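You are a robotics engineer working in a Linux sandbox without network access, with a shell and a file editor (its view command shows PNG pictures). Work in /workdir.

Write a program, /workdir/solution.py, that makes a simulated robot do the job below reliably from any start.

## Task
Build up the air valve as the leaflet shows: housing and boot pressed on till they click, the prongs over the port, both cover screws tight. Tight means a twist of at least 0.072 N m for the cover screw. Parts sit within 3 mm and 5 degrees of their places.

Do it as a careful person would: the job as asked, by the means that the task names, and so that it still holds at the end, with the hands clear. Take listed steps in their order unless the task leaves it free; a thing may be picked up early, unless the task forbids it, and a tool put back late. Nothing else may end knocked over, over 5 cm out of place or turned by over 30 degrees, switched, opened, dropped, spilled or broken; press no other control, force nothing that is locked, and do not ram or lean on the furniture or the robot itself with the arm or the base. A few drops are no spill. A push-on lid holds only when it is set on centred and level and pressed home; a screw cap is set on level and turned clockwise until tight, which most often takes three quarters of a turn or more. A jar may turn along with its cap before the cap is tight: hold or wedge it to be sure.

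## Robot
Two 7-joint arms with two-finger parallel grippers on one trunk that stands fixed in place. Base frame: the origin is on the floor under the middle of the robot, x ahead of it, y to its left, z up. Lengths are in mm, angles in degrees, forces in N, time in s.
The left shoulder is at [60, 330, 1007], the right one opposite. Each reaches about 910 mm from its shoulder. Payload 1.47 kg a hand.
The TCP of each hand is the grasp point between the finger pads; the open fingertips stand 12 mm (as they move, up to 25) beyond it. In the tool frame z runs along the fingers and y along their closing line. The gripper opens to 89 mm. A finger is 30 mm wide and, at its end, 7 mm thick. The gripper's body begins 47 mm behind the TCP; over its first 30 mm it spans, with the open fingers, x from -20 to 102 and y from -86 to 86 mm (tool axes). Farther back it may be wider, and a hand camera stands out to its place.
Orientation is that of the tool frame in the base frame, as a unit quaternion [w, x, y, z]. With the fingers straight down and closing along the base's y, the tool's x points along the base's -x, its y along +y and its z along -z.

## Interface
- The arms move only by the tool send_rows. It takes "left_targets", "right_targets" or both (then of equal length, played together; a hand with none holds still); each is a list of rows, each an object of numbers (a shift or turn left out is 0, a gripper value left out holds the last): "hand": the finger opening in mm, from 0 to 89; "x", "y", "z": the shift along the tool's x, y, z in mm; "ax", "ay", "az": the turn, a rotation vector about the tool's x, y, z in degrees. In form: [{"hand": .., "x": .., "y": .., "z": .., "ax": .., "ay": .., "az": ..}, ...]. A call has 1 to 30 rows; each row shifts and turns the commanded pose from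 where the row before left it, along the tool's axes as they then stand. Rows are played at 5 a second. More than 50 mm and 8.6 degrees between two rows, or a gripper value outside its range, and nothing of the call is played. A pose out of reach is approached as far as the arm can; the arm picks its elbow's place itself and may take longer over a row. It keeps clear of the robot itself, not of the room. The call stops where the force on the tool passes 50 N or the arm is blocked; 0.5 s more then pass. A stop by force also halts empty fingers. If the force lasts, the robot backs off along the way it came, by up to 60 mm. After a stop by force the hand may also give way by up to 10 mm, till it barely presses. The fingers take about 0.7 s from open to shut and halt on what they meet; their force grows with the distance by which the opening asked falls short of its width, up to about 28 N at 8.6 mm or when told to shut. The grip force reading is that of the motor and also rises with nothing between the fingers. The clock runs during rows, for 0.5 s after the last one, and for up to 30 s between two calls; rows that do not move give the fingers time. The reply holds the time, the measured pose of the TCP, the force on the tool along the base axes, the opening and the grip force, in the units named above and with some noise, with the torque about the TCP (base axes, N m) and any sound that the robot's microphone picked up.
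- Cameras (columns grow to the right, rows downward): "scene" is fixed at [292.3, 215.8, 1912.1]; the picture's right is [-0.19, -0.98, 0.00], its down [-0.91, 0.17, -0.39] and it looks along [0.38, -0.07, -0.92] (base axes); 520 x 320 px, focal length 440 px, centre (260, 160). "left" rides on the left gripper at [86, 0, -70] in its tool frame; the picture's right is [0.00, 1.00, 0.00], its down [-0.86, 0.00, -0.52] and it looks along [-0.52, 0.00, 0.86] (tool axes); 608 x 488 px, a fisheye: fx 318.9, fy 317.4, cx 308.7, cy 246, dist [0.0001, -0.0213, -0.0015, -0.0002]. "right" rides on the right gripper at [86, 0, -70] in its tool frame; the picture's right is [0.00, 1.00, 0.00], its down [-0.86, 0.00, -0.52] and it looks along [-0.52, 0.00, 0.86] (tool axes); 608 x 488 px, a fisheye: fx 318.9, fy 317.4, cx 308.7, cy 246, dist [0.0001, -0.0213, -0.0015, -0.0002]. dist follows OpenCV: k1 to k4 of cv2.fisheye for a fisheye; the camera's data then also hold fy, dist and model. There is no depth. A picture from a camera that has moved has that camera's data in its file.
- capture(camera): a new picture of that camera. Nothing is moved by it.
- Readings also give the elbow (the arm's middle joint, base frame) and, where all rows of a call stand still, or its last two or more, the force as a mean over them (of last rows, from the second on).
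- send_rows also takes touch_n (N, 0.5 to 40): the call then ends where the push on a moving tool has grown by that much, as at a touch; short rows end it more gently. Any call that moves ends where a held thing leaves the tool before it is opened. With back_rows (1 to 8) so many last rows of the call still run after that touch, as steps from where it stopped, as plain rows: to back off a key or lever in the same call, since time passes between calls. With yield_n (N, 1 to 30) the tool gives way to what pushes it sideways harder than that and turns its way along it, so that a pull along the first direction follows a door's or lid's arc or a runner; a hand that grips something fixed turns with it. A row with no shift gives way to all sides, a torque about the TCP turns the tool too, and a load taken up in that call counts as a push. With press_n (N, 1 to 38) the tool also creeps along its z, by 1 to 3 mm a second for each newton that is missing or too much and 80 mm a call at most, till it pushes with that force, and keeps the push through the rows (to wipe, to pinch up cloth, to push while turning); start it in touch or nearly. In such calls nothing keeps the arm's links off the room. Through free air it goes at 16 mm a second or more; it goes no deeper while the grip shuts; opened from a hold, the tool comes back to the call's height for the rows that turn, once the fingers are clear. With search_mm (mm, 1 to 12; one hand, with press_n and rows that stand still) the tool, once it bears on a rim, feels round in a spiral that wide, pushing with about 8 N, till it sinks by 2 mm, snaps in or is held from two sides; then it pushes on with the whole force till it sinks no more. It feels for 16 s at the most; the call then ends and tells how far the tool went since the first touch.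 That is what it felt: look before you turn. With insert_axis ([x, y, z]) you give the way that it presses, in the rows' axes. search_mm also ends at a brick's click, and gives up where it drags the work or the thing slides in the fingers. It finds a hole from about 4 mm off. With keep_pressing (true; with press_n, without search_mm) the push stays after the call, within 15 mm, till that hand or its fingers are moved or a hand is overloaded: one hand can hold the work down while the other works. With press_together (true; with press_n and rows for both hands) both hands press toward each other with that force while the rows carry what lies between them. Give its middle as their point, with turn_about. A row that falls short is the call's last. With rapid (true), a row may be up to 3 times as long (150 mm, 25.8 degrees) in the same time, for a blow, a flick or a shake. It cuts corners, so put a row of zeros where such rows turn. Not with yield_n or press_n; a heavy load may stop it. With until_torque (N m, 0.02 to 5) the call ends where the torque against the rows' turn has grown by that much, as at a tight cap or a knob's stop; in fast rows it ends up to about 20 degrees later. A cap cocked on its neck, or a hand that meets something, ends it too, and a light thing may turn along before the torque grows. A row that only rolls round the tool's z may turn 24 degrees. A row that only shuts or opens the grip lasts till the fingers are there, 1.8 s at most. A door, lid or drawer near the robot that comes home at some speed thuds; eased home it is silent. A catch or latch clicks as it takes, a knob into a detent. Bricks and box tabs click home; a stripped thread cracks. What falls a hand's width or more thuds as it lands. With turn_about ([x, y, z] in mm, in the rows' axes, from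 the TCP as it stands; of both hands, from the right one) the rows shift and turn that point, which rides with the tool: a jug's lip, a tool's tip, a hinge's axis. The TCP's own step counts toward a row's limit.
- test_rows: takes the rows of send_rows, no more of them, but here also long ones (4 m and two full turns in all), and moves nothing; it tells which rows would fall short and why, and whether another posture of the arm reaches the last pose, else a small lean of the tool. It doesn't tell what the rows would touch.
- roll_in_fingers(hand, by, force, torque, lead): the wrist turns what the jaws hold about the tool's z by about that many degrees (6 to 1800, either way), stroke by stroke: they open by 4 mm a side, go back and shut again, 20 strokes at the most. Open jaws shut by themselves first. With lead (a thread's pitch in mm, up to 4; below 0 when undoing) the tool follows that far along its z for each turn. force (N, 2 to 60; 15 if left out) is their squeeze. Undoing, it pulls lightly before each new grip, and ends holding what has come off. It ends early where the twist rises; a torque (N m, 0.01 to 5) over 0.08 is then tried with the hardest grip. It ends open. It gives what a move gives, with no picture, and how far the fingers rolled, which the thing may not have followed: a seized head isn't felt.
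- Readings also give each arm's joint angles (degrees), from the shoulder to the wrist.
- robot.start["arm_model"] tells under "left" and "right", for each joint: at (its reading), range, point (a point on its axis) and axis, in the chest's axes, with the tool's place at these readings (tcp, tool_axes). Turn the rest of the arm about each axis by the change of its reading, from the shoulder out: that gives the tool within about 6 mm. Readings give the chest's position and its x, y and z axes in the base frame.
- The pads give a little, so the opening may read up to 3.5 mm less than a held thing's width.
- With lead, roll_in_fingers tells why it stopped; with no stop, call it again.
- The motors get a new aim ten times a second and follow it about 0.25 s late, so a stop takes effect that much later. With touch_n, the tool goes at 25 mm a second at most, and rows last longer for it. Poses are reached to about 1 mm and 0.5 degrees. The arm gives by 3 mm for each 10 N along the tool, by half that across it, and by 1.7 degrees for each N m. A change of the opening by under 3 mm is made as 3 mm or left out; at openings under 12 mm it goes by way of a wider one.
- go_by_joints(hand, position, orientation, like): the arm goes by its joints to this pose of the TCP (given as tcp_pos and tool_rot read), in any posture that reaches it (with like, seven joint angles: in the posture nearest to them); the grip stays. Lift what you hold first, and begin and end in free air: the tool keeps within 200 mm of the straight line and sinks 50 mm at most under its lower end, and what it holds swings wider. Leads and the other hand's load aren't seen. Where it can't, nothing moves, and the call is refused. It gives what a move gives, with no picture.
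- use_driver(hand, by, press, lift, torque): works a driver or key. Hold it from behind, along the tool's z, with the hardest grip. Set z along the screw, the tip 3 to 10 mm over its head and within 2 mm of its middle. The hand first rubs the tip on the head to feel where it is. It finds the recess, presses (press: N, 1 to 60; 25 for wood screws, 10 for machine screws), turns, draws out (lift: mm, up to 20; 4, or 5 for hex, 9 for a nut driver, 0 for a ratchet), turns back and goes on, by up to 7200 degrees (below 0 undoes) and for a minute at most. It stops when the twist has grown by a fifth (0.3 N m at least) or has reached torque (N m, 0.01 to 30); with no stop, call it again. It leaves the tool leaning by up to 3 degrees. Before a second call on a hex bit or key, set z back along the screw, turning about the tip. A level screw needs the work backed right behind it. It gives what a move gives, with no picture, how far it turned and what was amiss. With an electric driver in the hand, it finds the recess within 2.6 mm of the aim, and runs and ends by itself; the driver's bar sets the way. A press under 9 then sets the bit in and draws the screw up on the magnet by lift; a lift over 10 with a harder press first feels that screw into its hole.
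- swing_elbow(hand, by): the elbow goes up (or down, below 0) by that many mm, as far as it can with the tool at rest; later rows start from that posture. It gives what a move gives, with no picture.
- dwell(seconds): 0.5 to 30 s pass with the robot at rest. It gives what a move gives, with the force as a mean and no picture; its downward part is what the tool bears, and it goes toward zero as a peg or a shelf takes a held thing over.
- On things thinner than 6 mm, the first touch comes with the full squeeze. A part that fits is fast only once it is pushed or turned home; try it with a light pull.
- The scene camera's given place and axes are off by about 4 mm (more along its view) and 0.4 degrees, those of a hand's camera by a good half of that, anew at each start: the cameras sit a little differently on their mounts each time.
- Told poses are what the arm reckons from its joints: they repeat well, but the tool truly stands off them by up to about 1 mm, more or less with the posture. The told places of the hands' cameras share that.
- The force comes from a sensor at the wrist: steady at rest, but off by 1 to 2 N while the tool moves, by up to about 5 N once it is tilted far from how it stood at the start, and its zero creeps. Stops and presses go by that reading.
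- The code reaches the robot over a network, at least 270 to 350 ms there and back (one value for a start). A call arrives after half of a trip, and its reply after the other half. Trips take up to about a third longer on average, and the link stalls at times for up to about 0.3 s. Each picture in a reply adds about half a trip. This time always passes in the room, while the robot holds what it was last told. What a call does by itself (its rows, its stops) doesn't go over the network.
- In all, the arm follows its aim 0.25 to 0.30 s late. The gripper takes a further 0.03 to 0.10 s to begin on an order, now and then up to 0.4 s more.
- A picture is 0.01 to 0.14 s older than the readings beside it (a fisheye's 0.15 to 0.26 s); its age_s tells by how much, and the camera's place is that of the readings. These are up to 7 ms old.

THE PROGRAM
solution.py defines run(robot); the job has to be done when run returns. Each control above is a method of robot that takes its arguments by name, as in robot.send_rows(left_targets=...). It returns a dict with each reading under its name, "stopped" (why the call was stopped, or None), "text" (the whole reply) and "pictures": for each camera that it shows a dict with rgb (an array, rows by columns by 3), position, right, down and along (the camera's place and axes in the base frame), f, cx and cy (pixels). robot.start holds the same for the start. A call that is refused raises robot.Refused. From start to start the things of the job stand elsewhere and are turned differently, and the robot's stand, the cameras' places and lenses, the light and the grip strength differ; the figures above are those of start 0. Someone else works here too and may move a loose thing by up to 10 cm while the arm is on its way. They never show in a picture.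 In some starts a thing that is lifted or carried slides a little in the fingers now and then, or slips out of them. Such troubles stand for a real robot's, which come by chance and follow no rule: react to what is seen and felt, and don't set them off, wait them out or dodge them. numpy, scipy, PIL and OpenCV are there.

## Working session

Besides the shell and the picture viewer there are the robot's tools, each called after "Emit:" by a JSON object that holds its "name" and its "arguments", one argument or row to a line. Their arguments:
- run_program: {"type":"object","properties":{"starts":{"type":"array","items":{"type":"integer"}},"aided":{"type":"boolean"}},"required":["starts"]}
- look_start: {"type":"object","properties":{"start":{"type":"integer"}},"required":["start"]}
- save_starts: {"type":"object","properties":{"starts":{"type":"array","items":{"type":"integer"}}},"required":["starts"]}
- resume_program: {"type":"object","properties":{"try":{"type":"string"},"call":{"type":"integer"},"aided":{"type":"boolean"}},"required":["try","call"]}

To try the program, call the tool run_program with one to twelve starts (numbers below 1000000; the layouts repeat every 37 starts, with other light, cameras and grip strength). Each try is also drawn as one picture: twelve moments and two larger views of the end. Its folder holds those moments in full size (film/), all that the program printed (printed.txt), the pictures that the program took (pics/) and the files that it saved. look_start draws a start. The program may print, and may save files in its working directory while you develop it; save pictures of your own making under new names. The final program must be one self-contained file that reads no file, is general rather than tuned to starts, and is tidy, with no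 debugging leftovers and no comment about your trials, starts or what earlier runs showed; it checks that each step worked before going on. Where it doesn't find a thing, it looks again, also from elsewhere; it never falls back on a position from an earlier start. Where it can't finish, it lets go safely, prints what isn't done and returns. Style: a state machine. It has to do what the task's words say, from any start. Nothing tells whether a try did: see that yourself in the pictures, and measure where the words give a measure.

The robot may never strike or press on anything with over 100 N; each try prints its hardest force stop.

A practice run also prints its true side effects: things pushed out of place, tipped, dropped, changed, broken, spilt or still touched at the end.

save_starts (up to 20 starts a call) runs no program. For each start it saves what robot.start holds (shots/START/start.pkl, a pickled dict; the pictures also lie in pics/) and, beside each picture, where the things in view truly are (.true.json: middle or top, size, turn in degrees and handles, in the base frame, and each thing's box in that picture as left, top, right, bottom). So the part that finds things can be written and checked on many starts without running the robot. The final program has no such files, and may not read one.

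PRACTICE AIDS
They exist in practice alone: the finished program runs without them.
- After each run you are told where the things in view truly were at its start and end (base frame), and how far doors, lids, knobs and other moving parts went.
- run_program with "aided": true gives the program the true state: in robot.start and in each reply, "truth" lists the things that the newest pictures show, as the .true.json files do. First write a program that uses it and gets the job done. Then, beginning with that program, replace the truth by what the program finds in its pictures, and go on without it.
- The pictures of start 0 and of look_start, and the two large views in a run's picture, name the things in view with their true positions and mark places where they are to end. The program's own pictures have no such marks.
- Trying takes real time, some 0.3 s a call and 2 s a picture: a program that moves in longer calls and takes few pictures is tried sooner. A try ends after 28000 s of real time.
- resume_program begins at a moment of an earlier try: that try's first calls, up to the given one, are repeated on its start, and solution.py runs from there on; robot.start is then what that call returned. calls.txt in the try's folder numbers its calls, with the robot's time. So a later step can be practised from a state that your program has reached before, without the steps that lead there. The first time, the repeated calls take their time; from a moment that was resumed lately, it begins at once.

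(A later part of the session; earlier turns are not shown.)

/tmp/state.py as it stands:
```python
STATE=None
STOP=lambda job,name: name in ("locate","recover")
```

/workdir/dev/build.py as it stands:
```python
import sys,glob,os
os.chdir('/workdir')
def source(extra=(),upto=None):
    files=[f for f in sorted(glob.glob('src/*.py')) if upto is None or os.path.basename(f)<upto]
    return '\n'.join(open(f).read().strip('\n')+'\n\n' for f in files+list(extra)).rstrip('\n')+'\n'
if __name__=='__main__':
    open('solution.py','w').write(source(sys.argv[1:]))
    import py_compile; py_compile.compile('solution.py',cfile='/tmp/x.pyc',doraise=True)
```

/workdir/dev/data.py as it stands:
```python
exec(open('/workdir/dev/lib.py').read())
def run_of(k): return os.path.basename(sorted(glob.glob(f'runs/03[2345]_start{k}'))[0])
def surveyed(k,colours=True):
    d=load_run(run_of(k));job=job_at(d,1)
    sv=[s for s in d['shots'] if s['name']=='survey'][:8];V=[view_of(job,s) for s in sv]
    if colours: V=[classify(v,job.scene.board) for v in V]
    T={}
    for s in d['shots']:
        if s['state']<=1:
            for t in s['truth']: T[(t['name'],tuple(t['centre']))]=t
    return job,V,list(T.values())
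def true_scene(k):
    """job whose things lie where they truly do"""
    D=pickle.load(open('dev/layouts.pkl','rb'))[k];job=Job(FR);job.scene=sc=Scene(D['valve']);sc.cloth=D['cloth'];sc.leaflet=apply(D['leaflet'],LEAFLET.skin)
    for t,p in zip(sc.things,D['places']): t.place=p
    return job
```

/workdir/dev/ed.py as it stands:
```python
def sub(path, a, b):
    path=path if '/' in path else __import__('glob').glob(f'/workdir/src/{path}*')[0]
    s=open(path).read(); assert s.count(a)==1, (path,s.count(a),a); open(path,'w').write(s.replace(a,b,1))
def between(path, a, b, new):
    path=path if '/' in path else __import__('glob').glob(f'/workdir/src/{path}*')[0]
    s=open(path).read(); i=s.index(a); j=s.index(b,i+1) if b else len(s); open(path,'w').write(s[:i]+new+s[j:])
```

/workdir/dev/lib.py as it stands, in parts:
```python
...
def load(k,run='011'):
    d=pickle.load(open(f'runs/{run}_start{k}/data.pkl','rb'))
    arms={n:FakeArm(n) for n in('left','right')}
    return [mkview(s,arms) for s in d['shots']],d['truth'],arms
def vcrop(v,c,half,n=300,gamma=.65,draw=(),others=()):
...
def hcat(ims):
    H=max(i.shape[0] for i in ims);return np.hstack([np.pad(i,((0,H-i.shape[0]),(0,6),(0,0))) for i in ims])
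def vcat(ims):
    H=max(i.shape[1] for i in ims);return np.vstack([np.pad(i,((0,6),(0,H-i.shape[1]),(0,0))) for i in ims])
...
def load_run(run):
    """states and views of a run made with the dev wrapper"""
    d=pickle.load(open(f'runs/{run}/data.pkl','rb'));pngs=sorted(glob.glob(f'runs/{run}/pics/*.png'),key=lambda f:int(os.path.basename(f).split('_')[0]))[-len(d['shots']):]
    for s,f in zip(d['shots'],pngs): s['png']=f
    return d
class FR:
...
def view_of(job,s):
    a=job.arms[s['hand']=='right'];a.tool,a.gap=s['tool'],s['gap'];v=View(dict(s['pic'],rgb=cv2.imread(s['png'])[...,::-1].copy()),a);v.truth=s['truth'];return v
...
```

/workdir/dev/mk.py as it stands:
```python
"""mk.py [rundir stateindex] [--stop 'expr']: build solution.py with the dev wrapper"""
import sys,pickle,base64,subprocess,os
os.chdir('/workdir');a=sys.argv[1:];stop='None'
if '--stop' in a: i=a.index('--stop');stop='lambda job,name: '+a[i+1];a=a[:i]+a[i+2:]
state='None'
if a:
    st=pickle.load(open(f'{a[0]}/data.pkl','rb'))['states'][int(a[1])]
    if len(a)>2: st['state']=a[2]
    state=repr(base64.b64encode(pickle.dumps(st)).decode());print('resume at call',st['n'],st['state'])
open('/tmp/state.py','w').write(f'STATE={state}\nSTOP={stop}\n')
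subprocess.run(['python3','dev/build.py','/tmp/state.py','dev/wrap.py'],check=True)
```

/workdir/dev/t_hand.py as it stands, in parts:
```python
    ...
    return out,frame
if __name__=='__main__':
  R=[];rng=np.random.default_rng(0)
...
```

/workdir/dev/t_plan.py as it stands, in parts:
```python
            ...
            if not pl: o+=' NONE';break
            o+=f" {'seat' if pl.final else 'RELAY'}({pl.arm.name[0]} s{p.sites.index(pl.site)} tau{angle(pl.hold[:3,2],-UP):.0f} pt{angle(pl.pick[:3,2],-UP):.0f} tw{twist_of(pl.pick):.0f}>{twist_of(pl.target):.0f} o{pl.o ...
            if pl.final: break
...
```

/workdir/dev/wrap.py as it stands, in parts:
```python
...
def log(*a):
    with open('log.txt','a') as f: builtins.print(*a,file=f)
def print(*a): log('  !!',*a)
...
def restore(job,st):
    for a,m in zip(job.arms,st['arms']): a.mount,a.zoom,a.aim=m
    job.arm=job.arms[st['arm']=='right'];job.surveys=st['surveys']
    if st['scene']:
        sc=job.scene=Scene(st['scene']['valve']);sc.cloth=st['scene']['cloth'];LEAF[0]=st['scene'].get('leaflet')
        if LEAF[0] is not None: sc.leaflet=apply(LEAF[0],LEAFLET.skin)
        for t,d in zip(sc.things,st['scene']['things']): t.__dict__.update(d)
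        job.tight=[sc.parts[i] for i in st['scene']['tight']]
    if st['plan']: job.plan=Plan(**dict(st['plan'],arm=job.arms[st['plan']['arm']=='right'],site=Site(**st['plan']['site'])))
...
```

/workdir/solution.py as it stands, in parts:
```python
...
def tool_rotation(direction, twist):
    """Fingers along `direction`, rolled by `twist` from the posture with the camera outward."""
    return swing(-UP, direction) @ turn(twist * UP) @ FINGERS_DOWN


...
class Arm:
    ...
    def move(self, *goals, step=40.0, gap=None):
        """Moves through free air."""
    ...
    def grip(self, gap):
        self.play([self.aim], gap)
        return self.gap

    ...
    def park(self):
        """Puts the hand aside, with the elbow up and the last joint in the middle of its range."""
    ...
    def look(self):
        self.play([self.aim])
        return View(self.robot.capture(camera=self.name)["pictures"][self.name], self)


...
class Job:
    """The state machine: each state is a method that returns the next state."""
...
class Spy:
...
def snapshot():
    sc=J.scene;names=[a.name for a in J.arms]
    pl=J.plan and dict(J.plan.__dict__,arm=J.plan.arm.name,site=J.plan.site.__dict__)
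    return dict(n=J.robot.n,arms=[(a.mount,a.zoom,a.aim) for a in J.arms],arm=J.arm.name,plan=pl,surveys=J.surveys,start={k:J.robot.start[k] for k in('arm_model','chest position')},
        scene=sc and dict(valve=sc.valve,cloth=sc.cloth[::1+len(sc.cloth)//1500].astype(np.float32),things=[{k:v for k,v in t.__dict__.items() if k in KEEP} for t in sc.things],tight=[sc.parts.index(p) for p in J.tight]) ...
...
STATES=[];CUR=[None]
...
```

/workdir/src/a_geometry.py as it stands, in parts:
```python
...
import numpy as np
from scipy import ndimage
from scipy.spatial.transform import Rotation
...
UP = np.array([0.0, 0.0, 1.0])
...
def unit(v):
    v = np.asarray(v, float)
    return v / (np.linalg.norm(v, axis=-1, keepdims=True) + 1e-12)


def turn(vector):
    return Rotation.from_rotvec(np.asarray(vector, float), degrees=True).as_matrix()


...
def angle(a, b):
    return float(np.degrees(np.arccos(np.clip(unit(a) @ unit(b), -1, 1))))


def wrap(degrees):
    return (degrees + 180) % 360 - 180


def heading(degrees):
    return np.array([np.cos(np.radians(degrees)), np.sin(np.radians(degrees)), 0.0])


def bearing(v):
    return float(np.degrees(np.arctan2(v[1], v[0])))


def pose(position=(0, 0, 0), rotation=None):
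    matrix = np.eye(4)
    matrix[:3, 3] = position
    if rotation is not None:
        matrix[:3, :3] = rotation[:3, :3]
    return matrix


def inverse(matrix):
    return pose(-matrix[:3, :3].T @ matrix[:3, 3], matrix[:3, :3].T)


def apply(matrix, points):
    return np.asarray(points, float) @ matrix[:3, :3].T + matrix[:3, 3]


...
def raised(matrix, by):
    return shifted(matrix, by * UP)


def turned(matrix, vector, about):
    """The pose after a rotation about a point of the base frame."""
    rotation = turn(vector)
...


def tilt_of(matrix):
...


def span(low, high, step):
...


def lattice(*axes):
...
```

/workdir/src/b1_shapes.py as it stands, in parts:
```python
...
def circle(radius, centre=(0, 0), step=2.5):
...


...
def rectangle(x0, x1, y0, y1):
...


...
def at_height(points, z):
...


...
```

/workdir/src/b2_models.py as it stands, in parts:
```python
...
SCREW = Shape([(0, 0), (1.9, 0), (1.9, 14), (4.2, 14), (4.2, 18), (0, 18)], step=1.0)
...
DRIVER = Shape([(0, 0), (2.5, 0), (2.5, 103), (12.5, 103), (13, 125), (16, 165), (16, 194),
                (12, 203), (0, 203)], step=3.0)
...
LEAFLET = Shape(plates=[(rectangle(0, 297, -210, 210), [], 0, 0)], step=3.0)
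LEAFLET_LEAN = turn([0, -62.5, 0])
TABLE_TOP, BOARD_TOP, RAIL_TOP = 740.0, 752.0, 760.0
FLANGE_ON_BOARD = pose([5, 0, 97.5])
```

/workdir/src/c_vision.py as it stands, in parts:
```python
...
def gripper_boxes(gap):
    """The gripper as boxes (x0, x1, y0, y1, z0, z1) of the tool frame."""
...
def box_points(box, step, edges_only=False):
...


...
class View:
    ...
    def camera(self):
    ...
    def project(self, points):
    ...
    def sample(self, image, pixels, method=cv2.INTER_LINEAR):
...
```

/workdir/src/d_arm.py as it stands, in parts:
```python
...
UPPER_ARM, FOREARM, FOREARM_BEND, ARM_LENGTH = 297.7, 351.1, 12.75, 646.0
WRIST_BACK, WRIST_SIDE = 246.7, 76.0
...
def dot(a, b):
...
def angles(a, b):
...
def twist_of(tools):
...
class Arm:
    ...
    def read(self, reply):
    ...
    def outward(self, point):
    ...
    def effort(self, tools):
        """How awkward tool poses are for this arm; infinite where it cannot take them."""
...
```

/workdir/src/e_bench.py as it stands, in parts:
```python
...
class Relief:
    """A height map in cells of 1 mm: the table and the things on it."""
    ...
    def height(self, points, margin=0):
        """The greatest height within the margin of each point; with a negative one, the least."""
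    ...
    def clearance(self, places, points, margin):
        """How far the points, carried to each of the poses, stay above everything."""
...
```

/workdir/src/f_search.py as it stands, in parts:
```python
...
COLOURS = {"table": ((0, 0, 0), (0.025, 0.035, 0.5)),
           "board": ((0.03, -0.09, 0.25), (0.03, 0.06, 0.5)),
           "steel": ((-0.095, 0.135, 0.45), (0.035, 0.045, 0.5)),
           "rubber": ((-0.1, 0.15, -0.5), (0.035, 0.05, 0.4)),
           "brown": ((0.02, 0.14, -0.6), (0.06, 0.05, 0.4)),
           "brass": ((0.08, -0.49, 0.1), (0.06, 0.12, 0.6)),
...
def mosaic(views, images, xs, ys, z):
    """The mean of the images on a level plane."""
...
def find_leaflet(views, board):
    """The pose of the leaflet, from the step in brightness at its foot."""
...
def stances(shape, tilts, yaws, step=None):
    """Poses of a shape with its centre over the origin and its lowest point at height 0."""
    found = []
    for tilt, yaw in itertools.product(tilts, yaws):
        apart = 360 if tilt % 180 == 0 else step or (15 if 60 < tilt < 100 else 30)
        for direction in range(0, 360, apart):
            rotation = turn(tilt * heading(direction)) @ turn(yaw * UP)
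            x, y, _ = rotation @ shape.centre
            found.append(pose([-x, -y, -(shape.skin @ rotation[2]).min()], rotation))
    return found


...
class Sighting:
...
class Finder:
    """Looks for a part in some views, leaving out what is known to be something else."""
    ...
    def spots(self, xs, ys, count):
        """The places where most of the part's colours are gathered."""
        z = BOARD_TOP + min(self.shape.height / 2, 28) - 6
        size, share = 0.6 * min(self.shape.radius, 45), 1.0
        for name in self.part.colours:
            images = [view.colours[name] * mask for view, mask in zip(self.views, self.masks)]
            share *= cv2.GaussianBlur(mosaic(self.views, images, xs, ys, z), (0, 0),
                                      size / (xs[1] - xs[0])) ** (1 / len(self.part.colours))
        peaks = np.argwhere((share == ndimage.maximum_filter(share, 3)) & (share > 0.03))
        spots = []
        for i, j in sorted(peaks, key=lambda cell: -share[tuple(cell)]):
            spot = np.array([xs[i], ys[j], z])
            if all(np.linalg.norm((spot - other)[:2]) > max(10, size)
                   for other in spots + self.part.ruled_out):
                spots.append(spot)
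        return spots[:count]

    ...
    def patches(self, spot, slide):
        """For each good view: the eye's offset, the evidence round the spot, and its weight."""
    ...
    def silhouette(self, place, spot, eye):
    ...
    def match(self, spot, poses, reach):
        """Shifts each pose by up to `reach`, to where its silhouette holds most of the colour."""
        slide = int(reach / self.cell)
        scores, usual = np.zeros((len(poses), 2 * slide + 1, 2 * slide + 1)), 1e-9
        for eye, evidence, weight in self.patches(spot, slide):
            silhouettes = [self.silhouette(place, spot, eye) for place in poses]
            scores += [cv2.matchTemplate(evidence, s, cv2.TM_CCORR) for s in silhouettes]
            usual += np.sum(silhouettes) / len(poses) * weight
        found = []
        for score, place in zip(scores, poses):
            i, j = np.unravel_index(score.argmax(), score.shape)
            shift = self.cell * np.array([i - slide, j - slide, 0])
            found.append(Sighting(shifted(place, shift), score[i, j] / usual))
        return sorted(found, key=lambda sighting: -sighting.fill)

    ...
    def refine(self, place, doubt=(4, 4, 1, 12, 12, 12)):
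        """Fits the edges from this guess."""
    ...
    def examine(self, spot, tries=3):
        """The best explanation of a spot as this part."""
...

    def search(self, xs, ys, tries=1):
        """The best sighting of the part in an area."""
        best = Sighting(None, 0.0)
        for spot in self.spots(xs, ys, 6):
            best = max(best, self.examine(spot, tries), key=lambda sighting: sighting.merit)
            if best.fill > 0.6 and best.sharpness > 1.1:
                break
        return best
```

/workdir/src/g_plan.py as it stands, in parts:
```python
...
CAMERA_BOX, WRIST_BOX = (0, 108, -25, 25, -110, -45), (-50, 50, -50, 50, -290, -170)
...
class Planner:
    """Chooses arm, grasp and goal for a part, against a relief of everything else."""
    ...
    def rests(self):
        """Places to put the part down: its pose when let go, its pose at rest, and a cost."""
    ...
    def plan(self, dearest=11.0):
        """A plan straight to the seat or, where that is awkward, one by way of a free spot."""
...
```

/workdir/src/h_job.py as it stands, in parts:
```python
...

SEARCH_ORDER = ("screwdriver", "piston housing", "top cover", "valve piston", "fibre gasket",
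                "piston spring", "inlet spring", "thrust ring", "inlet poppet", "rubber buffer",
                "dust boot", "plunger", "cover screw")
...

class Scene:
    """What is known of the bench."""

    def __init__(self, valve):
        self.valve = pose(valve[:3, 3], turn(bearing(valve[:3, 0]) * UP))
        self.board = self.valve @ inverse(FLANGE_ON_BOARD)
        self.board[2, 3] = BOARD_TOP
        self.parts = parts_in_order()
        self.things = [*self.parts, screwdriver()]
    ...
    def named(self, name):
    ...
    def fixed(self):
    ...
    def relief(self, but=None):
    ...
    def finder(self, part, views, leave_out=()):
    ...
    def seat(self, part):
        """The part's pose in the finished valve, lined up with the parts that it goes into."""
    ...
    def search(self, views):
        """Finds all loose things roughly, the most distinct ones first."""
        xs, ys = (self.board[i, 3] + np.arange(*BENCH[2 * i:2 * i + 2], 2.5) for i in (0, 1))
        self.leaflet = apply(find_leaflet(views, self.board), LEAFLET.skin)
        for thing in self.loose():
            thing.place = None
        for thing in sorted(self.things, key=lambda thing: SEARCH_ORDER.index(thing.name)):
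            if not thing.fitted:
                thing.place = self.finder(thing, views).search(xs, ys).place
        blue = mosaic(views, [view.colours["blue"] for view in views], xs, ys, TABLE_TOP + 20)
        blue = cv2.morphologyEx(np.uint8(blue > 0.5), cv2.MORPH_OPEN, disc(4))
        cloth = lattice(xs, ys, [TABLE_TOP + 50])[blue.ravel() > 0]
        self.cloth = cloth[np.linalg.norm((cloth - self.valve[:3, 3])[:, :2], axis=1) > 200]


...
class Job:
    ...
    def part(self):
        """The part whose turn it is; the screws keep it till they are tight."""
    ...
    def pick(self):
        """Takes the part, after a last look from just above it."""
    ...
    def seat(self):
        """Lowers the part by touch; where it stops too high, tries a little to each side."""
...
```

```bash
cd /workdir; cat > /tmp/e.py <<'E'
exec(open('/workdir/dev/ed.py').read())
sub('a_','from scipy import ndimage','from scipy import fft, ndimage')
between('f_','''        slide = int(reach / self.cell)
        scores''','''        found = []
        for score, place in zip(scores''','''        slide = int(reach / self.cell)
        size = (fft.next_fast_len(2 * (self.half + slide) + 1, real=True),) * 2
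        spectra = np.zeros((len(poses), size[0], size[0] // 2 + 1), np.complex64)
        usual = 1e-9
        for eye, evidence, weight in self.patches(spot, slide):
            silhouettes = np.array([self.silhouette(place, spot, eye) for place in poses])
            spectra += fft.rfft2(evidence, size) * fft.rfft2(silhouettes, size).conj()
            usual += silhouettes.sum() / len(poses) * weight
        scores = fft.irfft2(spectra, size)[:, :2 * slide + 1, :2 * slide + 1]
''')
E
python3 /tmp/e.py
cat > dev/t_survey.py <<'E'
exec(open('/workdir/dev/data.py').read())
for k in map(int,sys.argv[1:]):
    job,V,T=surveyed(k);tr=true_scene(k).scene;t0=time.time();sc=job.scene;S={}
    f=Finder.search
    def g(self,*a,**kw):
        r=f(self,*a,**kw);S[id(self.part)]=r;return r
    Finder.search=g;sc.search(V);Finder.search=f;o=f'{k} {time.time()-t0:.0f}s'
    for p in sc.things:
        s=S.get(id(p))
        if p.place is None: o+=f' [{p.name} NONE]';continue
        c=apply(p.place,p.shape.centre);q=min((q for q in tr.things if q.name==p.name),key=lambda q:np.linalg.norm(apply(q.place,q.shape.centre)-c))
        d=np.linalg.norm(apply(q.place,q.shape.centre)-c);a=angle(p.place[:3,2],q.place[:3,2]);a=min(a,180-a) if p.reversible else a
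        yaw=0 if p.shape.round else abs(wrap(bearing(p.place[:3,0])-bearing(q.place[:3,0])))
        if d>(6 if p.shape is not DRIVER else 12) or (a>14 and p.shape is not SCREW) or yaw>6:
            near=min(tr.things,key=lambda q:np.linalg.norm(apply(q.place,q.shape.centre)-c))
            o+=f" [{p.name} d{d:.0f} a{a:.0f} y{yaw:.0f} {(c-sc.board[:3,3])[:2].round()} {near.name if d>15 and np.linalg.norm(apply(near.place,near.shape.centre)-c)<25 else ''} f{s.fill:.2f} s{s.sharpness:.2f}]"
    print(o,flush=True)
E
export OMP_NUM_THREADS=1; python3 dev/t_survey.py $(seq 0 2 36) > /tmp/s0.txt 2>&1 & python3 dev/t_survey.py $(seq 1 2 36) > /tmp/s1.txt 2>&1; wait; sort -n /tmp/s0.txt /tmp/s1.txt
```

```text
0 22s [rubber buffer d162 a19 y0 [ -15. -395.] dust boot f0.99 s0.57] [cover screw d7 a94 y0 [-107.  -63.]  f0.47 s0.60] [dust boot d160 a125 y0 [  74. -261.] rubber buffer f0.90 s0.55]
1 18s [piston housing d10 a40 y4 [123. 158.]  f1.21 s1.39]
2 14s
3 20s [inlet spring d7 a19 y0 [111. 371.]  f0.81 s0.92] [fibre gasket d11 a23 y0 [-54. 315.]  f1.10 s0.82]
4 14s
5 18s
6 14s [piston housing d12 a0 y0 [ 82. 165.]  f1.29 s1.41]
7 16s
8 18s [inlet poppet d318 a2 y0 [  49. -240.] rubber buffer f1.33 s0.76] [rubber buffer d149 a22 y0 [  -9. -377.] dust boot f0.95 s0.67] [dust boot d432 a40 y0 [-90.  46.] inlet poppet f0.17 s0.56]
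9 16s [cover screw d258 a99 y0 [172. 217.]  f1.76 s1.18] [plunger d168 a84 y0 [ 157. -196.]  f0.75 s1.49]
10 14s [piston housing d12 a0 y0 [ 71. 185.]  f1.18 s1.37]
11 16s
12 16s
13 17s
14 18s
15 16s [fibre gasket d58 a0 y0 [-74. 369.] piston spring f-0.03 s0.21]
16 16s
17 20s
18 15s
19 19s [fibre gasket NONE] [piston housing d12 a0 y0 [  6. 167.]  f1.36 s1.44] [plunger d472 a90 y0 [153. 193.]  f0.63 s1.26]
20 15s
21 13s [fibre gasket NONE] [piston housing d8 a4 y0 [-94. 187.]  f1.23 s1.37] [plunger d490 a90 y0 [159. 210.]  f2.87 s1.87]
22 13s
23 20s
24 16s [fibre gasket d48 a13 y0 [-41. 269.] piston spring f-0.05 s0.29] [piston housing d13 a0 y0 [ 79. 165.]  f1.00 s1.38]
25 17s [plunger d234 a0 y0 [168. -90.]  f0.80 s0.54]
26 17s
27 13s
28 14s
29 14s
30 16s
31 16s [piston housing d8 a0 y0 [ 93. 166.]  f1.16 s1.43] [rubber buffer d198 a22 y0 [ -67. -384.] dust boot f1.19 s0.63] [dust boot d202 a29 y0 [  78. -245.] rubber buffer f1.13 s0.74]
32 16s [rubber buffer d110 a0 y0 [ -12. -346.] dust boot f0.73 s0.81] [dust boot d110 a28 y0 [  39. -250.] rubber buffer f0.98 s0.78]
33 16s
34 19s
35 17s
36 22s
```

```bash
cd /workdir; cat > /tmp/b.py <<'E'
exec(open('/workdir/dev/data.py').read())
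D=pickle.load(open('dev/layouts.pkl','rb'))
for k in range(37):
    job,V,T=surveyed(k);sc=job.scene;r0=Relief(sc.board,sc.fixed())
    for i,p in enumerate(sc.things):
        if p.shape.round: continue
        t=[t for t in T if t['name']==p.name][0];c=np.array(t['centre'],float);F=Finder(p,V,r0,[]);G=[]
        for h in ([0] if t['tilt']==0 else range(0,360,20)):
            R=turn(heading(h)*t['tilt'])@turn(UP*(t['yaw']+90));G.append(pose(c-R@p.shape.centre,R))
        S=max((F.refine(g,(1,1,.3,.02,.02,1) if t['tilt']==0 else (2,2,2,6,6,6)) for g in G),key=lambda s:s.merit);D[k]['places'][i]=S.place
        if t['tilt'] or S.sharpness<1: print(k,p.name,t['tilt'],tilt_of(S.place),S.fill,S.sharpness,S.unsupported)
pickle.dump(D,open('dev/layouts.pkl','wb'))
E
OMP_NUM_THREADS=1 python3 /tmp/b.py &
cat > /tmp/a.py <<'E'
exec(open('/workdir/dev/data.py').read())
ims=[]
for k in (15,19,21,24,3,5):
    job,V,T=surveyed(k);tr=true_scene(k).scene;g=tr.named('fibre gasket');c=g.place[:3,3]
    v=min(V,key=lambda v:np.linalg.norm(v.camera[:2,3]-c[:2]));im=vcrop(v,c,70,220)
    v2=copy.copy(v);v2.rgb=np.uint8(255*np.dstack([v.colours['red'],v.colours['brass'],v.colours['brown']]))
    ims.append(vcat([im,vcrop(v2,c,70,220,1)]))
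    P=apply(g.place,at_height(circle(28.5),1.8));px=v.project(P);l=np.log(v.sample(v.image,px[None])[0]+2);W=np.log(v.sample(v.image,v.project(c+at_height(circle(38),-9))[None])[0]+2)
    f=lambda l:np.median(np.c_[l[:,0]-l[:,1],l[:,2]-l[:,1],l.mean(1)],0)
    print(k,f(l)-f(W)+COLOURS['board'][0])
cv2.imwrite('v/a.png',hcat(ims))
E
OMP_NUM_THREADS=1 python3 /tmp/a.py; wait
```

```text
15 [ 0.5  -0.04  0.41]
19 [ 0.5  -0.03  0.45]
21 [ 0.5  -0.05  0.37]
24 [ 0.5  -0.05  0.43]
3 [ 0.49 -0.03  0.48]
5 [ 0.5  -0.04  0.36]
0 top cover 0 0.0010319633792681545 1.2781669 0.8755160264418056 0.050209565561317504
1 piston housing 23 22.364173733326247 1.2083662 1.385592083736119 1.245988638591939
5 top cover 12 11.35690447034751 1.4319067 1.0494656619415308 0.88960383169956
21 piston housing 3 3.1292444432248674 1.2331694 1.3770926362139122 3.893683584161863
23 top cover 0 0.002264675917166039 1.2908187 0.9490793825557303 0.9858524682982761
31 top cover 14 12.084965886593269 1.2850428 1.0144326746684806 0.9561580584172589
36 top cover 0 0.0006755637397252077 1.0712646 0.879526132072856 0.45396701483946345
```

View /workdir/v/a.png

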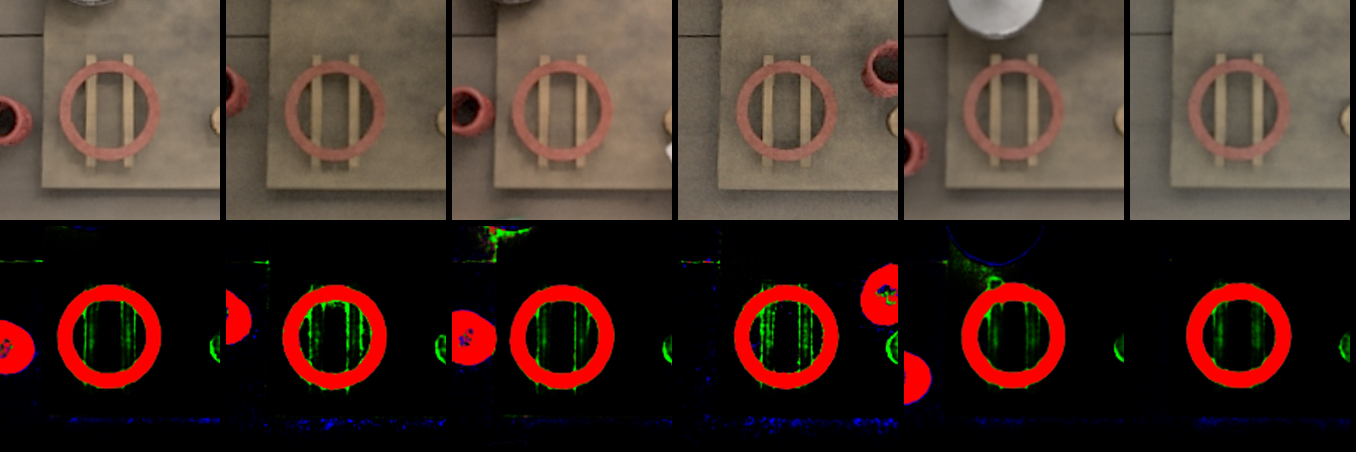

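```bash
cd /workdir; cat > /tmp/e.py <<'E'
exec(open('/workdir/dev/ed.py').read())
between('f_','''        size, share = 0.6 * min''','''        spots = []
        for i, j in sorted(peaks''','''        size, share = 0.6 * min(self.shape.radius, 45), 1.0
        steps = np.arange(-24, 25) * (xs[1] - xs[0])
        distance = np.hypot(steps, steps[:, None])
        if self.shape.height < 0.3 * self.shape.radius:     # a flat ring
            distance = 3 * (distance - self.shape.profile[:, 0].mean())
        kernel = np.exp(-0.5 * (distance / size) ** 2)
        for name in self.part.colours:
            images = [view.colours[name] * mask for view, mask in zip(self.views, self.masks)]
            gathered = cv2.filter2D(mosaic(self.views, images, xs, ys, z), -1, kernel / kernel.sum())
            share *= np.maximum(gathered, 0) ** (1 / len(self.part.colours))
        share *= self.relief.height(lattice(xs, ys, [0]), 4).reshape(share.shape) < BOARD_TOP + 22
        peaks = np.argwhere((share == ndimage.maximum_filter(share, 3)) & (share > 0.03))
''')
between('f_','''    def search(self, xs''',None,'''    def search(self, xs, ys, wanted=1):
        """Sightings of the part in an area, the best first; the last one stands for none."""
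        sightings = []
        for spot in self.spots(xs, ys, 5 + wanted):
            sightings.append(self.examine(spot, 1))
            if sum(s.fill > 0.6 and s.sharpness > 1.0 for s in sightings) >= wanted + 1:
                break
            if sum(s.fill > 0.6 and s.sharpness > 1.15 for s in sightings) >= wanted:
                break
        return [*sorted((s for s in sightings if s.merit > 0.8), key=lambda s: -s.merit),
                Sighting(None, 0.0)]
''')
sub('f_','''            if sum(s.fill > 0.6 and s.sharpness > 1.0 for s in sightings) >= wanted + 1:
                break
''','')
between('h_','SEARCH_ORDER =','GUIDES','''SEARCH_ORDER = ({"screwdriver"}, {"piston housing"}, {"top cover"}, {"valve piston"},
                {"fibre gasket"}, {"piston spring"}, {"inlet spring"}, {"thrust ring"},
                {"inlet poppet", "rubber buffer", "dust boot"}, {"plunger", "cover screw"})
''')
between('h_','''        for thing in sorted(self.things, key''','''        blue = mosaic''','''        for names in SEARCH_ORDER:
            group = [thing for thing in self.things if thing.name in names and not thing.fitted]
            choices = [self.finder(thing, views).search(xs, ys, 1 + (thing.shape is SCREW))
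                       for thing in group]
            best = max(itertools.product(*choices), key=functools.partial(joint_merit, group))
            for thing, sighting in zip(group, best):
                thing.place = sighting.place
''')
sub('h_','''class Scene:''','''def joint_merit(things, sightings):
    """How well the sightings explain things that look alike; no two can be in one place."""
    seen = [(apply(sighting.place, thing.shape.centre), thing.shape.profile[:, 0].max())
            for thing, sighting in zip(things, sightings) if sighting.place is not None]
    clash = any(np.linalg.norm((a - b)[:2]) < 0.8 * (radius_a + radius_b) + 3
                for (a, radius_a), (b, radius_b) in itertools.combinations(seen, 2))
    return -1.0 if clash else sum(sighting.merit for sighting in sightings)


class Scene:''')
sub('h_','''        self.leaflet = apply(find_leaflet(views, self.board), LEAFLET.skin)
''','''        self.leaflet = apply(find_leaflet(views, self.board), LEAFLET_STAND)
''')
sub('b2','''LEAFLET_LEAN = turn([0, -62.5, 0])
''','''LEAFLET_LEAN = turn([0, -62.5, 0])
LEAFLET_STAND = np.vstack([lattice(span(-3, 297, 2), span(-216, 216, 2), [0]), *(
    lattice(span(1.92 * depth, 297, 3), [-216, 216], [-depth]) for depth in range(3, 150, 3))])
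''')
for f in ('data','lib'): sub(f'/workdir/dev/{f}.py','LEAFLET.skin','LEAFLET_STAND')
sub('/workdir/dev/wrap.py','LEAFLET.skin','LEAFLET_STAND')
sub('/workdir/dev/t_survey.py',"r=f(self,*a,**kw);S[id(self.part)]=r;return r","r=f(self,*a,**kw);S.update({id(x.place):x for x in r});return r")
sub('/workdir/dev/t_survey.py',"s=S.get(id(p))","s=S.get(id(p.place))")
E
python3 /tmp/e.py
export OMP_NUM_THREADS=1; python3 dev/t_survey.py $(seq 0 2 36) > /tmp/s0.txt 2>&1 & python3 dev/t_survey.py $(seq 1 2 36) > /tmp/s1.txt 2>&1; wait; sort -n /tmp/s0.txt /tmp/s1.txt | grep '\['; cut -d' ' -f2 /tmp/s0.txt | tr '\n' ' '
```

```text
0 23s [rubber buffer d162 a19 y0 [ -15. -395.] dust boot f0.99 s0.57] [cover screw d7 a94 y0 [-107.  -63.]  f0.47 s0.60] [dust boot d160 a125 y0 [  74. -261.] rubber buffer f0.90 s0.55]
3 23s [inlet spring d7 a19 y0 [111. 371.]  f0.81 s0.92]
23s 20s 20s 21s 32s 26s 29s 29s 23s 17s 21s 17s 20s 23s 23s 27s 22s 25s 31s 
```

```bash
cd /workdir; cat > dev/t_plan2.py <<'E'
exec(open('/workdir/dev/data.py').read())
def desc(p,pl,B): return f" {'seat' if pl.final else 'RELAY'}({pl.arm.name[0]} s{p.sites.index(pl.site)} tau{angle(pl.hold[:3,2],-UP):.0f} pt{angle(pl.pick[:3,2],-UP):.0f} tw{twist_of(pl.pick):.0f}>{twist_of(pl.target):.0f} o{pl.opening-pl.site.width:.0f} c{pl.cost:.1f}"+(')' if pl.final else f" ->t{tilt_of(pl.goal):.0f} {(pl.goal[:2,3]-B[:2]).round().astype(int)})")
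def rested(p,goal):
    tl=tilt_of(goal);ft=p.rests[min(p.rests,key=lambda r:abs(r-tl))];c=apply(goal,p.shape.centre);lo=apply(goal,p.shape.skin)[:,2].min()
    g=turned(goal,unit(np.cross(UP,goal[:3,2]))*(ft-tl),c);return raised(g,lo-apply(g,p.shape.skin)[:,2].min())
if __name__=='__main__':
  only=os.environ.get('ONLY','');lim=float(os.environ.get('LIM',7))
  for k in map(int,sys.argv[1:]):
    job=true_scene(k);sc=job.scene;B=sc.board[:3,3]
    for p in sc.parts:
        if only in p.name:
            t0=time.time();o=f"{k} B{B[0]:.0f},{B[1]:.0f} {p.name.split()[-1]} t{tilt_of(p.place):.0f} b{bearing(p.place[:3,2]) if tilt_of(p.place)>2 else 0:.0f} {(p.place[:2,3]-B[:2]).round().astype(int)}";show=False
            for i in range(4):
                pl=Planner(p,sc.seat(p),sc.relief(p),job.arms).plan()
                if not pl: o+=' NONE';show=True;break
                o+=desc(p,pl,B);show|=pl.cost>lim or not pl.final
                if pl.final: break
                p.place=rested(p,pl.goal)
            if show: print(o,f'{time.time()-t0:.0f}s',flush=True)
        p.place=sc.seat(p);p.fitted=True
E
cat > dev/par.sh <<'E'
#!/bin/bash
export OMP_NUM_THREADS=1; cd /workdir
python3 $1 $(seq 0 2 36) > /tmp/s0.txt 2>&1 & python3 $1 $(seq 1 2 36) > /tmp/s1.txt 2>&1; wait; sort -n -s -k1,1 /tmp/s0.txt /tmp/s1.txt
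E
chmod +x dev/par.sh; time dev/par.sh dev/t_plan2.py > /tmp/p.txt; grep -v screw /tmp/p.txt | cut -c1-200; grep -c 'screw.*NONE' /tmp/p.txt;  grep -c 'screw.*RELAY' /tmp/p.txt
```

```text
1 B646,79 spring t91 b178 [145 271] NONE 2s
1 B646,79 housing t22 b-1 [115 159] NONE 1s
2 B695,130 cover t0 b0 [  57 -164] RELAY(l s0 tau23 pt23 tw-57>120 o10 c2.4 ->t0 [ 17 234]) seat(l s0 tau0 pt0 tw0>0 o10 c0.0) 4s
4 B645,-20 spring t0 b0 [140 172] RELAY(l s0 tau10 pt10 tw-10>-100 o10 c1.0 ->t0 [-154   54]) seat(r s0 tau5 pt5 tw40>50 o10 c2.1) 3s
7 B595,30 spring t88 b-175 [-114  174] NONE 15s
9 B645,-70 spring t0 b0 [-88 393] RELAY(l s0 tau0 pt0 tw0>-40 o10 c0.2 ->t0 [-154   71]) seat(r s0 tau5 pt5 tw40>5 o10 c2.2) 4s
11 B595,-70 spring t0 b0 [131 152] RELAY(l s1 tau20 pt20 tw0>-120 o10 c4.1 ->t0 [-154   72]) seat(r s0 tau42 pt42 tw90>90 o10 c4.0) 3s
15 B695,130 spring t89 b-178 [-114  101] NONE 12s
16 B645,-69 housing t0 b0 [ 94 195] RELAY(l s1 tau0 pt0 tw-83>90 o10 c1.9 ->t0 [ 14 234]) seat(l s0 tau0 pt0 tw-90>-90 o10 c0.5) 2s
16 B645,-69 spring t90 b179 [-128   98] RELAY(r s1 tau80 pt14 tw-2>-60 o10 c6.4 ->t0 [-154   72]) seat(r s0 tau0 pt0 tw40>25 o10 c2.2) 8s
19 B545,-70 spring t89 b2 [-152  223] RELAY(r s1 tau90 pt5 tw2>-68 o10 c8.3 ->t14 [-156   86]) seat(r s0 tau42 pt42 tw90>75 o10 c3.9) 11s
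20 B545,30 spring t92 b0 [-150  184] NONE 16s
20 B545,30 boot t180 b-90 [  11 -408] RELAY(r s2 tau120 pt60 tw-130>90 o10 c6.1 ->t90 [-154  -20]) seat(l s1 tau60 pt30 tw-90>-140 o10 c4.7) 6s
21 B645,-20 spring t92 b6 [-152  349] RELAY(l s1 tau90 pt15 tw6>54 o10 c6.3 ->t14 [-157   -2]) seat(l s0 tau42 pt42 tw-90>-125 o10 c4.3) 12s
23 B696,81 spring t90 b176 [-116  196] NONE 12s
23 B696,81 spring t0 b0 [130 146] RELAY(l s0 tau16 pt16 tw-10>-90 o10 c1.3 ->t0 [-154  -79]) seat(l s0 tau5 pt5 tw-30>-10 o10 c2.0) 3s
25 B695,-19 spring t92 b-86 [ 32 419] RELAY(l s1 tau70 pt19 tw93>60 o10 c5.8 ->t0 [-154   18]) NONE 50s
26 B595,-70 spring t89 b-179 [-124  227] RELAY(l s1 tau70 pt21 tw1>80 o10 c6.0 ->t0 [-154   72]) seat(r s0 tau0 pt0 tw40>25 o10 c2.2) 7s
27 B695,-19 spring t0 b0 [ 62 271] NONE 23s
30 B645,-20 spring t90 b-142 [144 388] RELAY(l s1 tau70 pt20 tw-142>70 o10 c6.5 ->t0 [-154   18]) seat(r s0 tau42 pt42 tw100>115 o10 c4.3) 5s
32 B695,-20 spring t0 b0 [ 10 383] RELAY(l s0 tau5 pt5 tw0>-50 o10 c0.0 ->t0 [-154   18]) seat(r s0 tau5 pt5 tw40>50 o10 c3.0) 3s
47
2
real	4m20.254s
user	7m13.466s
sys	0m6.484s
```

```bash
cd /workdir
python3 dev/mk.py; cat >> solution.py <<'E'
def run(robot):
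    global J
    J=Job(Spy(robot));L,R=J.arms;STATES.append(snapshot())
    for a in (L,R):
        if not a.park(): a.park()
    L.move(pose([450,290,1090],tool_rotation(turn([-55,0,0])@-UP,-90)),gap=89)
    out=[]
    for tw,gap in ((0,14),(90,14),(90,50),(-90,14)):
        R.move(pose([450,-90,950],tool_rotation(-UP,tw)),gap=gap);R.grip(gap)
        L.look();out.append((R.tool,R.gap))
    pickle.dump(dict(states=STATES,shots=J.robot.shots,out=out),open('data.pkl','wb'))
E
sed -i 's/L.move(pose(\[450,290,1090\],tool_rotation(turn(\[-55,0,0\])@-UP,-90)),gap=89)/L.move(pose([450,200,1040],tool_rotation(turn([-85,0,0])@-UP,-90)),gap=89)/' solution.py
```

```text
(no output)
```

Emit:
{"name": "run_program", "arguments": {
  "starts": [6],
  "aided": true
}}

```text
start 6: the program ran to its end; ended at 38 s after 19 calls; force stops 0; side effects: none; picture: runs/036_start6/film.png
truly, at the start (base frame, mm): inlet spring middle [535.0, 304.0, 755.0], turned 79.0 degrees; inlet poppet middle [475.0, 77.0, 770.0], turned 14.0 degrees; fibre gasket middle [490.0, 245.0, 761.0], turned -90.0 degrees; piston spring middle [496.0, 144.0, 770.0], turned 144.0 degrees; valve piston middle [663.0, 277.0, 763.0], turned 171.0 degrees; rubber buffer middle [524.0, -423.0, 759.0], turned 7.0 degrees; thrust ring middle [607.0, -388.0, 762.0], turned -90.0 degrees; top cover middle [593.0, -220.0, 767.0], turned -90.0 degrees; plunger middle [545.0, -322.0, 771.0], turned -90.0 degrees; piston housing middle [627.0, 95.0, 780.0], turned -142.0 degrees; cover screw middle [407.0, -245.0, 743.0], turned -112.0 degrees; dust boot middle [586.0, -443.0, 757.0], turned 97.0 degrees; cross screwdriver middle [470.0, -295.0, 767.0], turned -90.0 degrees; mounted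 air valve middle [543.0, -70.0, 802.0], turned -90.0 degrees; valve board middle [545.0, -70.0, 752.0], turned -90.0 degrees
truly, at the end (base frame, mm): inlet poppet middle [475.0, 77.0, 770.0], turned 14.0 degrees; fibre gasket middle [490.0, 245.0, 761.0], turned -90.0 degrees; piston spring middle [496.0, 144.0, 770.0], turned 144.0 degrees; valve piston middle [663.0, 277.0, 763.0], turned 171.0 degrees; rubber buffer middle [524.0, -423.0, 759.0], turned 7.0 degrees; thrust ring middle [607.0, -388.0, 762.0], turned -90.0 degrees; top cover middle [593.0, -220.0, 767.0], turned -90.0 degrees; plunger middle [545.0, -322.0, 771.0], turned -90.0 degrees; piston housing middle [627.0, 95.0, 780.0], turned -142.0 degrees; cover screw middle [407.0, -245.0, 743.0], turned -112.0 degrees; cover screw middle [694.0, -136.0, 743.0], turned -30.0 degrees; dust boot middle [586.0, -443.0, 757.0], turned 97.0 degrees; mounted air valve middle [543.0, -70.0, 802.0], turned -90.0 degrees; valve board middle [545.0, -70.0, 752.0], turned -90.0 degrees; cross screwdriver middle [470.0, -295.0, 767.0], turned -90.0 degrees; valve leaflet middle [847.0, -109.0, 873.0], turned -92.0 degrees
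```

```bash
cd /workdir; cat > /tmp/a.py <<'E'
exec(open('/workdir/dev/data.py').read())
d=load_run('036_start6');job=Job(FR);ims=[]
for s,(tool,gap) in list(zip(d['shots'],d['out']))[:3]:
    v=view_of(job,s);S=2.2
    side=abs(tool[1,1])>.7   # looking along tool y -> see x
    u=np.arange(-120,120,1/S);z=np.arange(-260,40,1/S);ax=0 if side else 1
    P=np.zeros((len(z),len(u),3));P[...,ax]=u[None];P[...,2]=z[:,None]
    im=cv2.remap(v.rgb,v.project(apply(tool,P)),None,cv2.INTER_CUBIC)[...,::-1];im=(255*(im/255.)**.6).astype(np.uint8).copy()
    for b in [*gripper_boxes(gap),CAMERA_BOX,WRIST_BOX]:
        cv2.rectangle(im,(int((b[2*ax]+120)*S),int((b[4]+260)*S)),(int((b[2*ax+1]+120)*S),int((b[5]+260)*S)),(0,255,0),1)
    for zz in range(-250,40,25): cv2.putText(im,str(zz),(0,int((zz+260)*S)+4),0,.4,(0,255,255))
    for uu in range(-100,101,20): cv2.putText(im,f'|{uu}',(int((uu+120)*S)-2,len(im)-4),0,.35,(0,255,255))
    ims.append(im);print(apply(inverse(tool),v.camera[:3,3]))
cv2.imwrite('v/a.png',hcat(ims))
E
python3 /tmp/a.py
```

```text
[   2.85 -352.63 -181.41]
[ 352.09    1.   -181.8 ]
[ 352.09    1.   -181.8 ]
```

View /workdir/v/a.png

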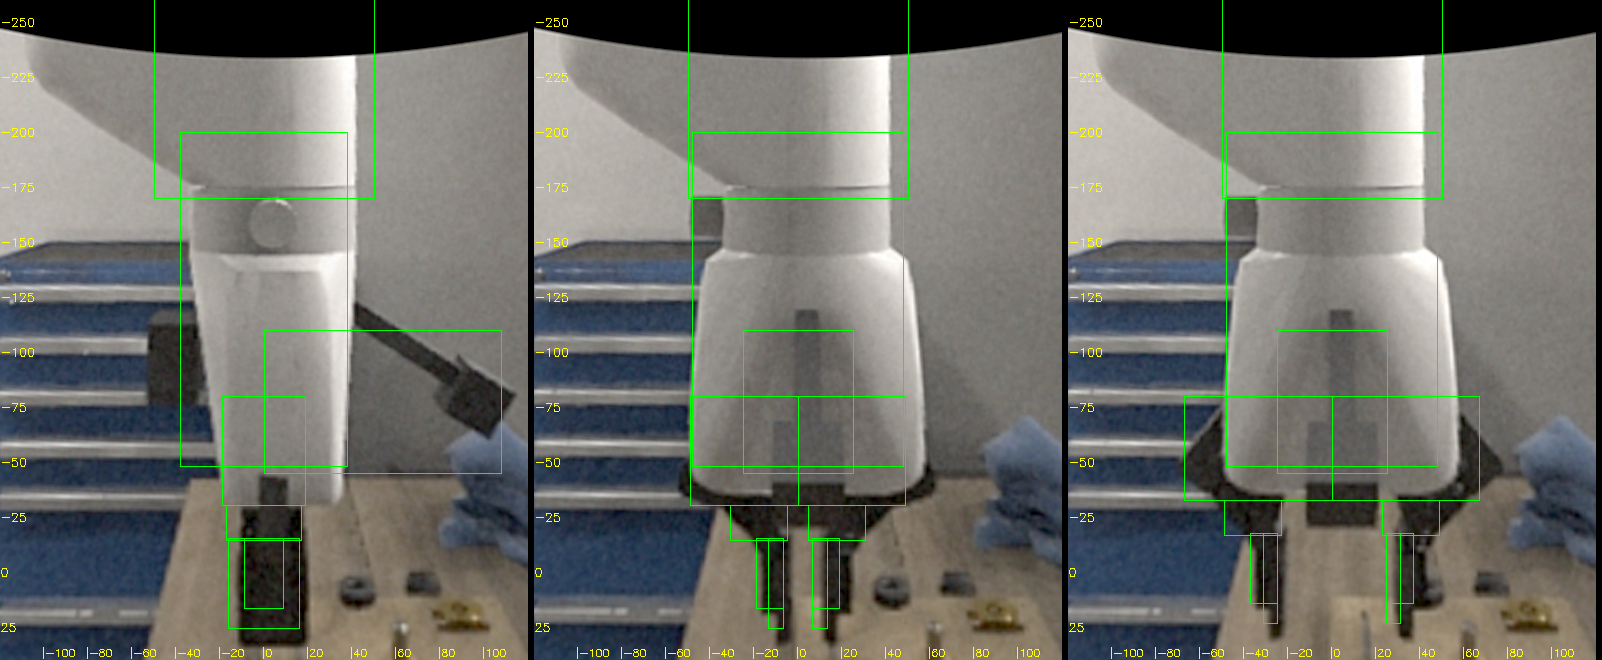

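```bash
cd /workdir; cat > /tmp/e.py <<'E'
exec(open('/workdir/dev/ed.py').read())
between('c_','''    finger = [(-16, 16''','''def box_points''','''    finger = [(-16, 16, y, y + 6.5, tip - 41, tip), (-9, 9, y, y + 12, tip - 41, tip - 9),
              (-17, 17, y - 2, y + 24, tip - 58, tip - 40), (-17, 17, 0, y + 49, -75, tip - 58)]
    other = [(x0, x1, -y1, -y0, z0, z1) for x0, x1, y0, y1, z0, z1 in finger]
    return np.array(finger + other + [(-25, 25, -51, 51, -82, -46)], float)


''')
between('g_','CAMERA_BOX, WRIST_BOX =','ABOVE_LOOSE','''BACK_OF_HAND = [(-38, 38, -51, 51, -150, -82), (-42, 42, -42, 42, -285, -150),
                (-58, 0, -15, 15, -125, -80), (45, 110, -20, 20, -125, -50)]
UNDERSIDE = 48 * unit(lattice([-1, -0.4, 0.4, 1], [-1, -0.4, 0.4, 1], [-0.7]))      # of a link
''')
between('g_','@functools.cache','def lifted','''@functools.cache
def hand_points(gap):
    """Points close together on the fingers, and far apart on the rest of the hand."""
    boxes = gripper_boxes(gap)
    return (np.vstack([box_points(box, 2.5, edges_only=True) for box in boxes[[0, 1, 4, 5]]]),
            np.vstack([box_points(np.array(box), 15)
                       for box in (*boxes[[2, 3, 6, 7, 8]], *BACK_OF_HAND)]))


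@functools.cache
def hand_corners(gap):
    boxes = [*gripper_boxes(gap), *BACK_OF_HAND]
    return np.vstack([box_points(box + np.array([1, -1, 0, 0, 1, -1]), 50) for box in boxes])


def forearm_clearance(arm, relief, tools):
    """How far the wrist and the forearm stay above everything at these poses."""
    back, wrist, forearm = arm.wrist(tools)
    spine = [(back + wrist) / 2] + [wrist - along * forearm for along in range(0, 200, 45)]
    points = np.stack(spine, -2)[..., None, :] + UNDERSIDE
    return (points[..., 2] - relief.height(points, 16)).min((-1, -2))


def crowding(relief, tools, gaps, sink):
    """How tight it is for the hand at these poses; infinite where it runs into something."""
    cost = np.zeros(len(tools))
    for kind, margin, penalty in ((0, 1, np.inf), (1, 3, np.inf), (0, 3, 1.5), (0, 6, 0.5),
                                  (1, 6, 2.0), (1, 16, 1.0)):
        points = np.vstack([hand_points(round(gap))[kind] for gap in gaps])
        left = np.flatnonzero(np.isfinite(cost))
        cost[left[relief.clearance(tools[left], points, margin) < 3 * kind - sink]] += penalty
    return cost


def cheapest(arm, relief, tools, costs, gaps, sink):
    """The index and the whole cost of the best of the tool poses."""
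    best, order = (None, np.inf), np.argsort(costs)[:np.isfinite(costs).sum()]
    order = order[relief.clearance(tools[order], hand_corners(round(max(gaps))), 1) > -sink]
    order = order[forearm_clearance(arm, relief, tools[order]) > 8]
    for first in range(0, len(order), 12):
        batch = order[first:first + 12]
        batch = batch[costs[batch] < best[1]]
        if not len(batch):
            break
        total = costs[batch] + crowding(relief, tools[batch], gaps, sink)
        if total.min() < best[1]:
            best = (batch[total.argmin()], total.min())
    return best


''')
between('d_','''    def posture(self''','''    def effort(''','''    def wrist(self, tools):
        """For tool poses: the hand's root, the wrist joint, and the forearm's direction."""
        along, back = tools[..., :3, 2], tools[..., :3, 3] - WRIST_BACK * tools[..., :3, 2]
        side = -self.outward(back)
        for _ in range(4):
            wrist = back + WRIST_SIDE * side
            stretch = np.linalg.norm(wrist - self.shoulder, axis=-1, keepdims=True)
            cosine = (stretch ** 2 + FOREARM ** 2 - UPPER_ARM ** 2) / (2 * stretch * FOREARM)
            pitch = (np.arcsin((wrist - self.shoulder)[..., 2:] / stretch)
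                     - np.arccos(np.clip(cosine, -1, 1)) - np.radians(FOREARM_BEND))
            forearm = np.cos(pitch) * self.outward(wrist) + np.sin(pitch) * UP
            side = -unit(forearm - dot(forearm, along) * along)
        return back, wrist, forearm

    def posture(self, tools):
        """For tool poses: how much farther the arm could stretch, and its three wrist angles."""
        along, (_, wrist, forearm) = tools[..., :3, 2], self.wrist(tools)
        ahead = unit(forearm - dot(forearm, along) * along)
        below = unit(forearm[..., 2:] * forearm - UP)
        return (ARM_LENGTH - np.linalg.norm(wrist - self.shoulder, axis=-1),
                angles(unit(along - dot(along, forearm) * forearm), below),
                angles(forearm, along), angles(tools[..., :3, 0], ahead))

''')
E
python3 /tmp/e.py; grep -n "CAMERA_BOX\|WRIST_BOX" src/* dev/*.py
```

```text
(no output)
```

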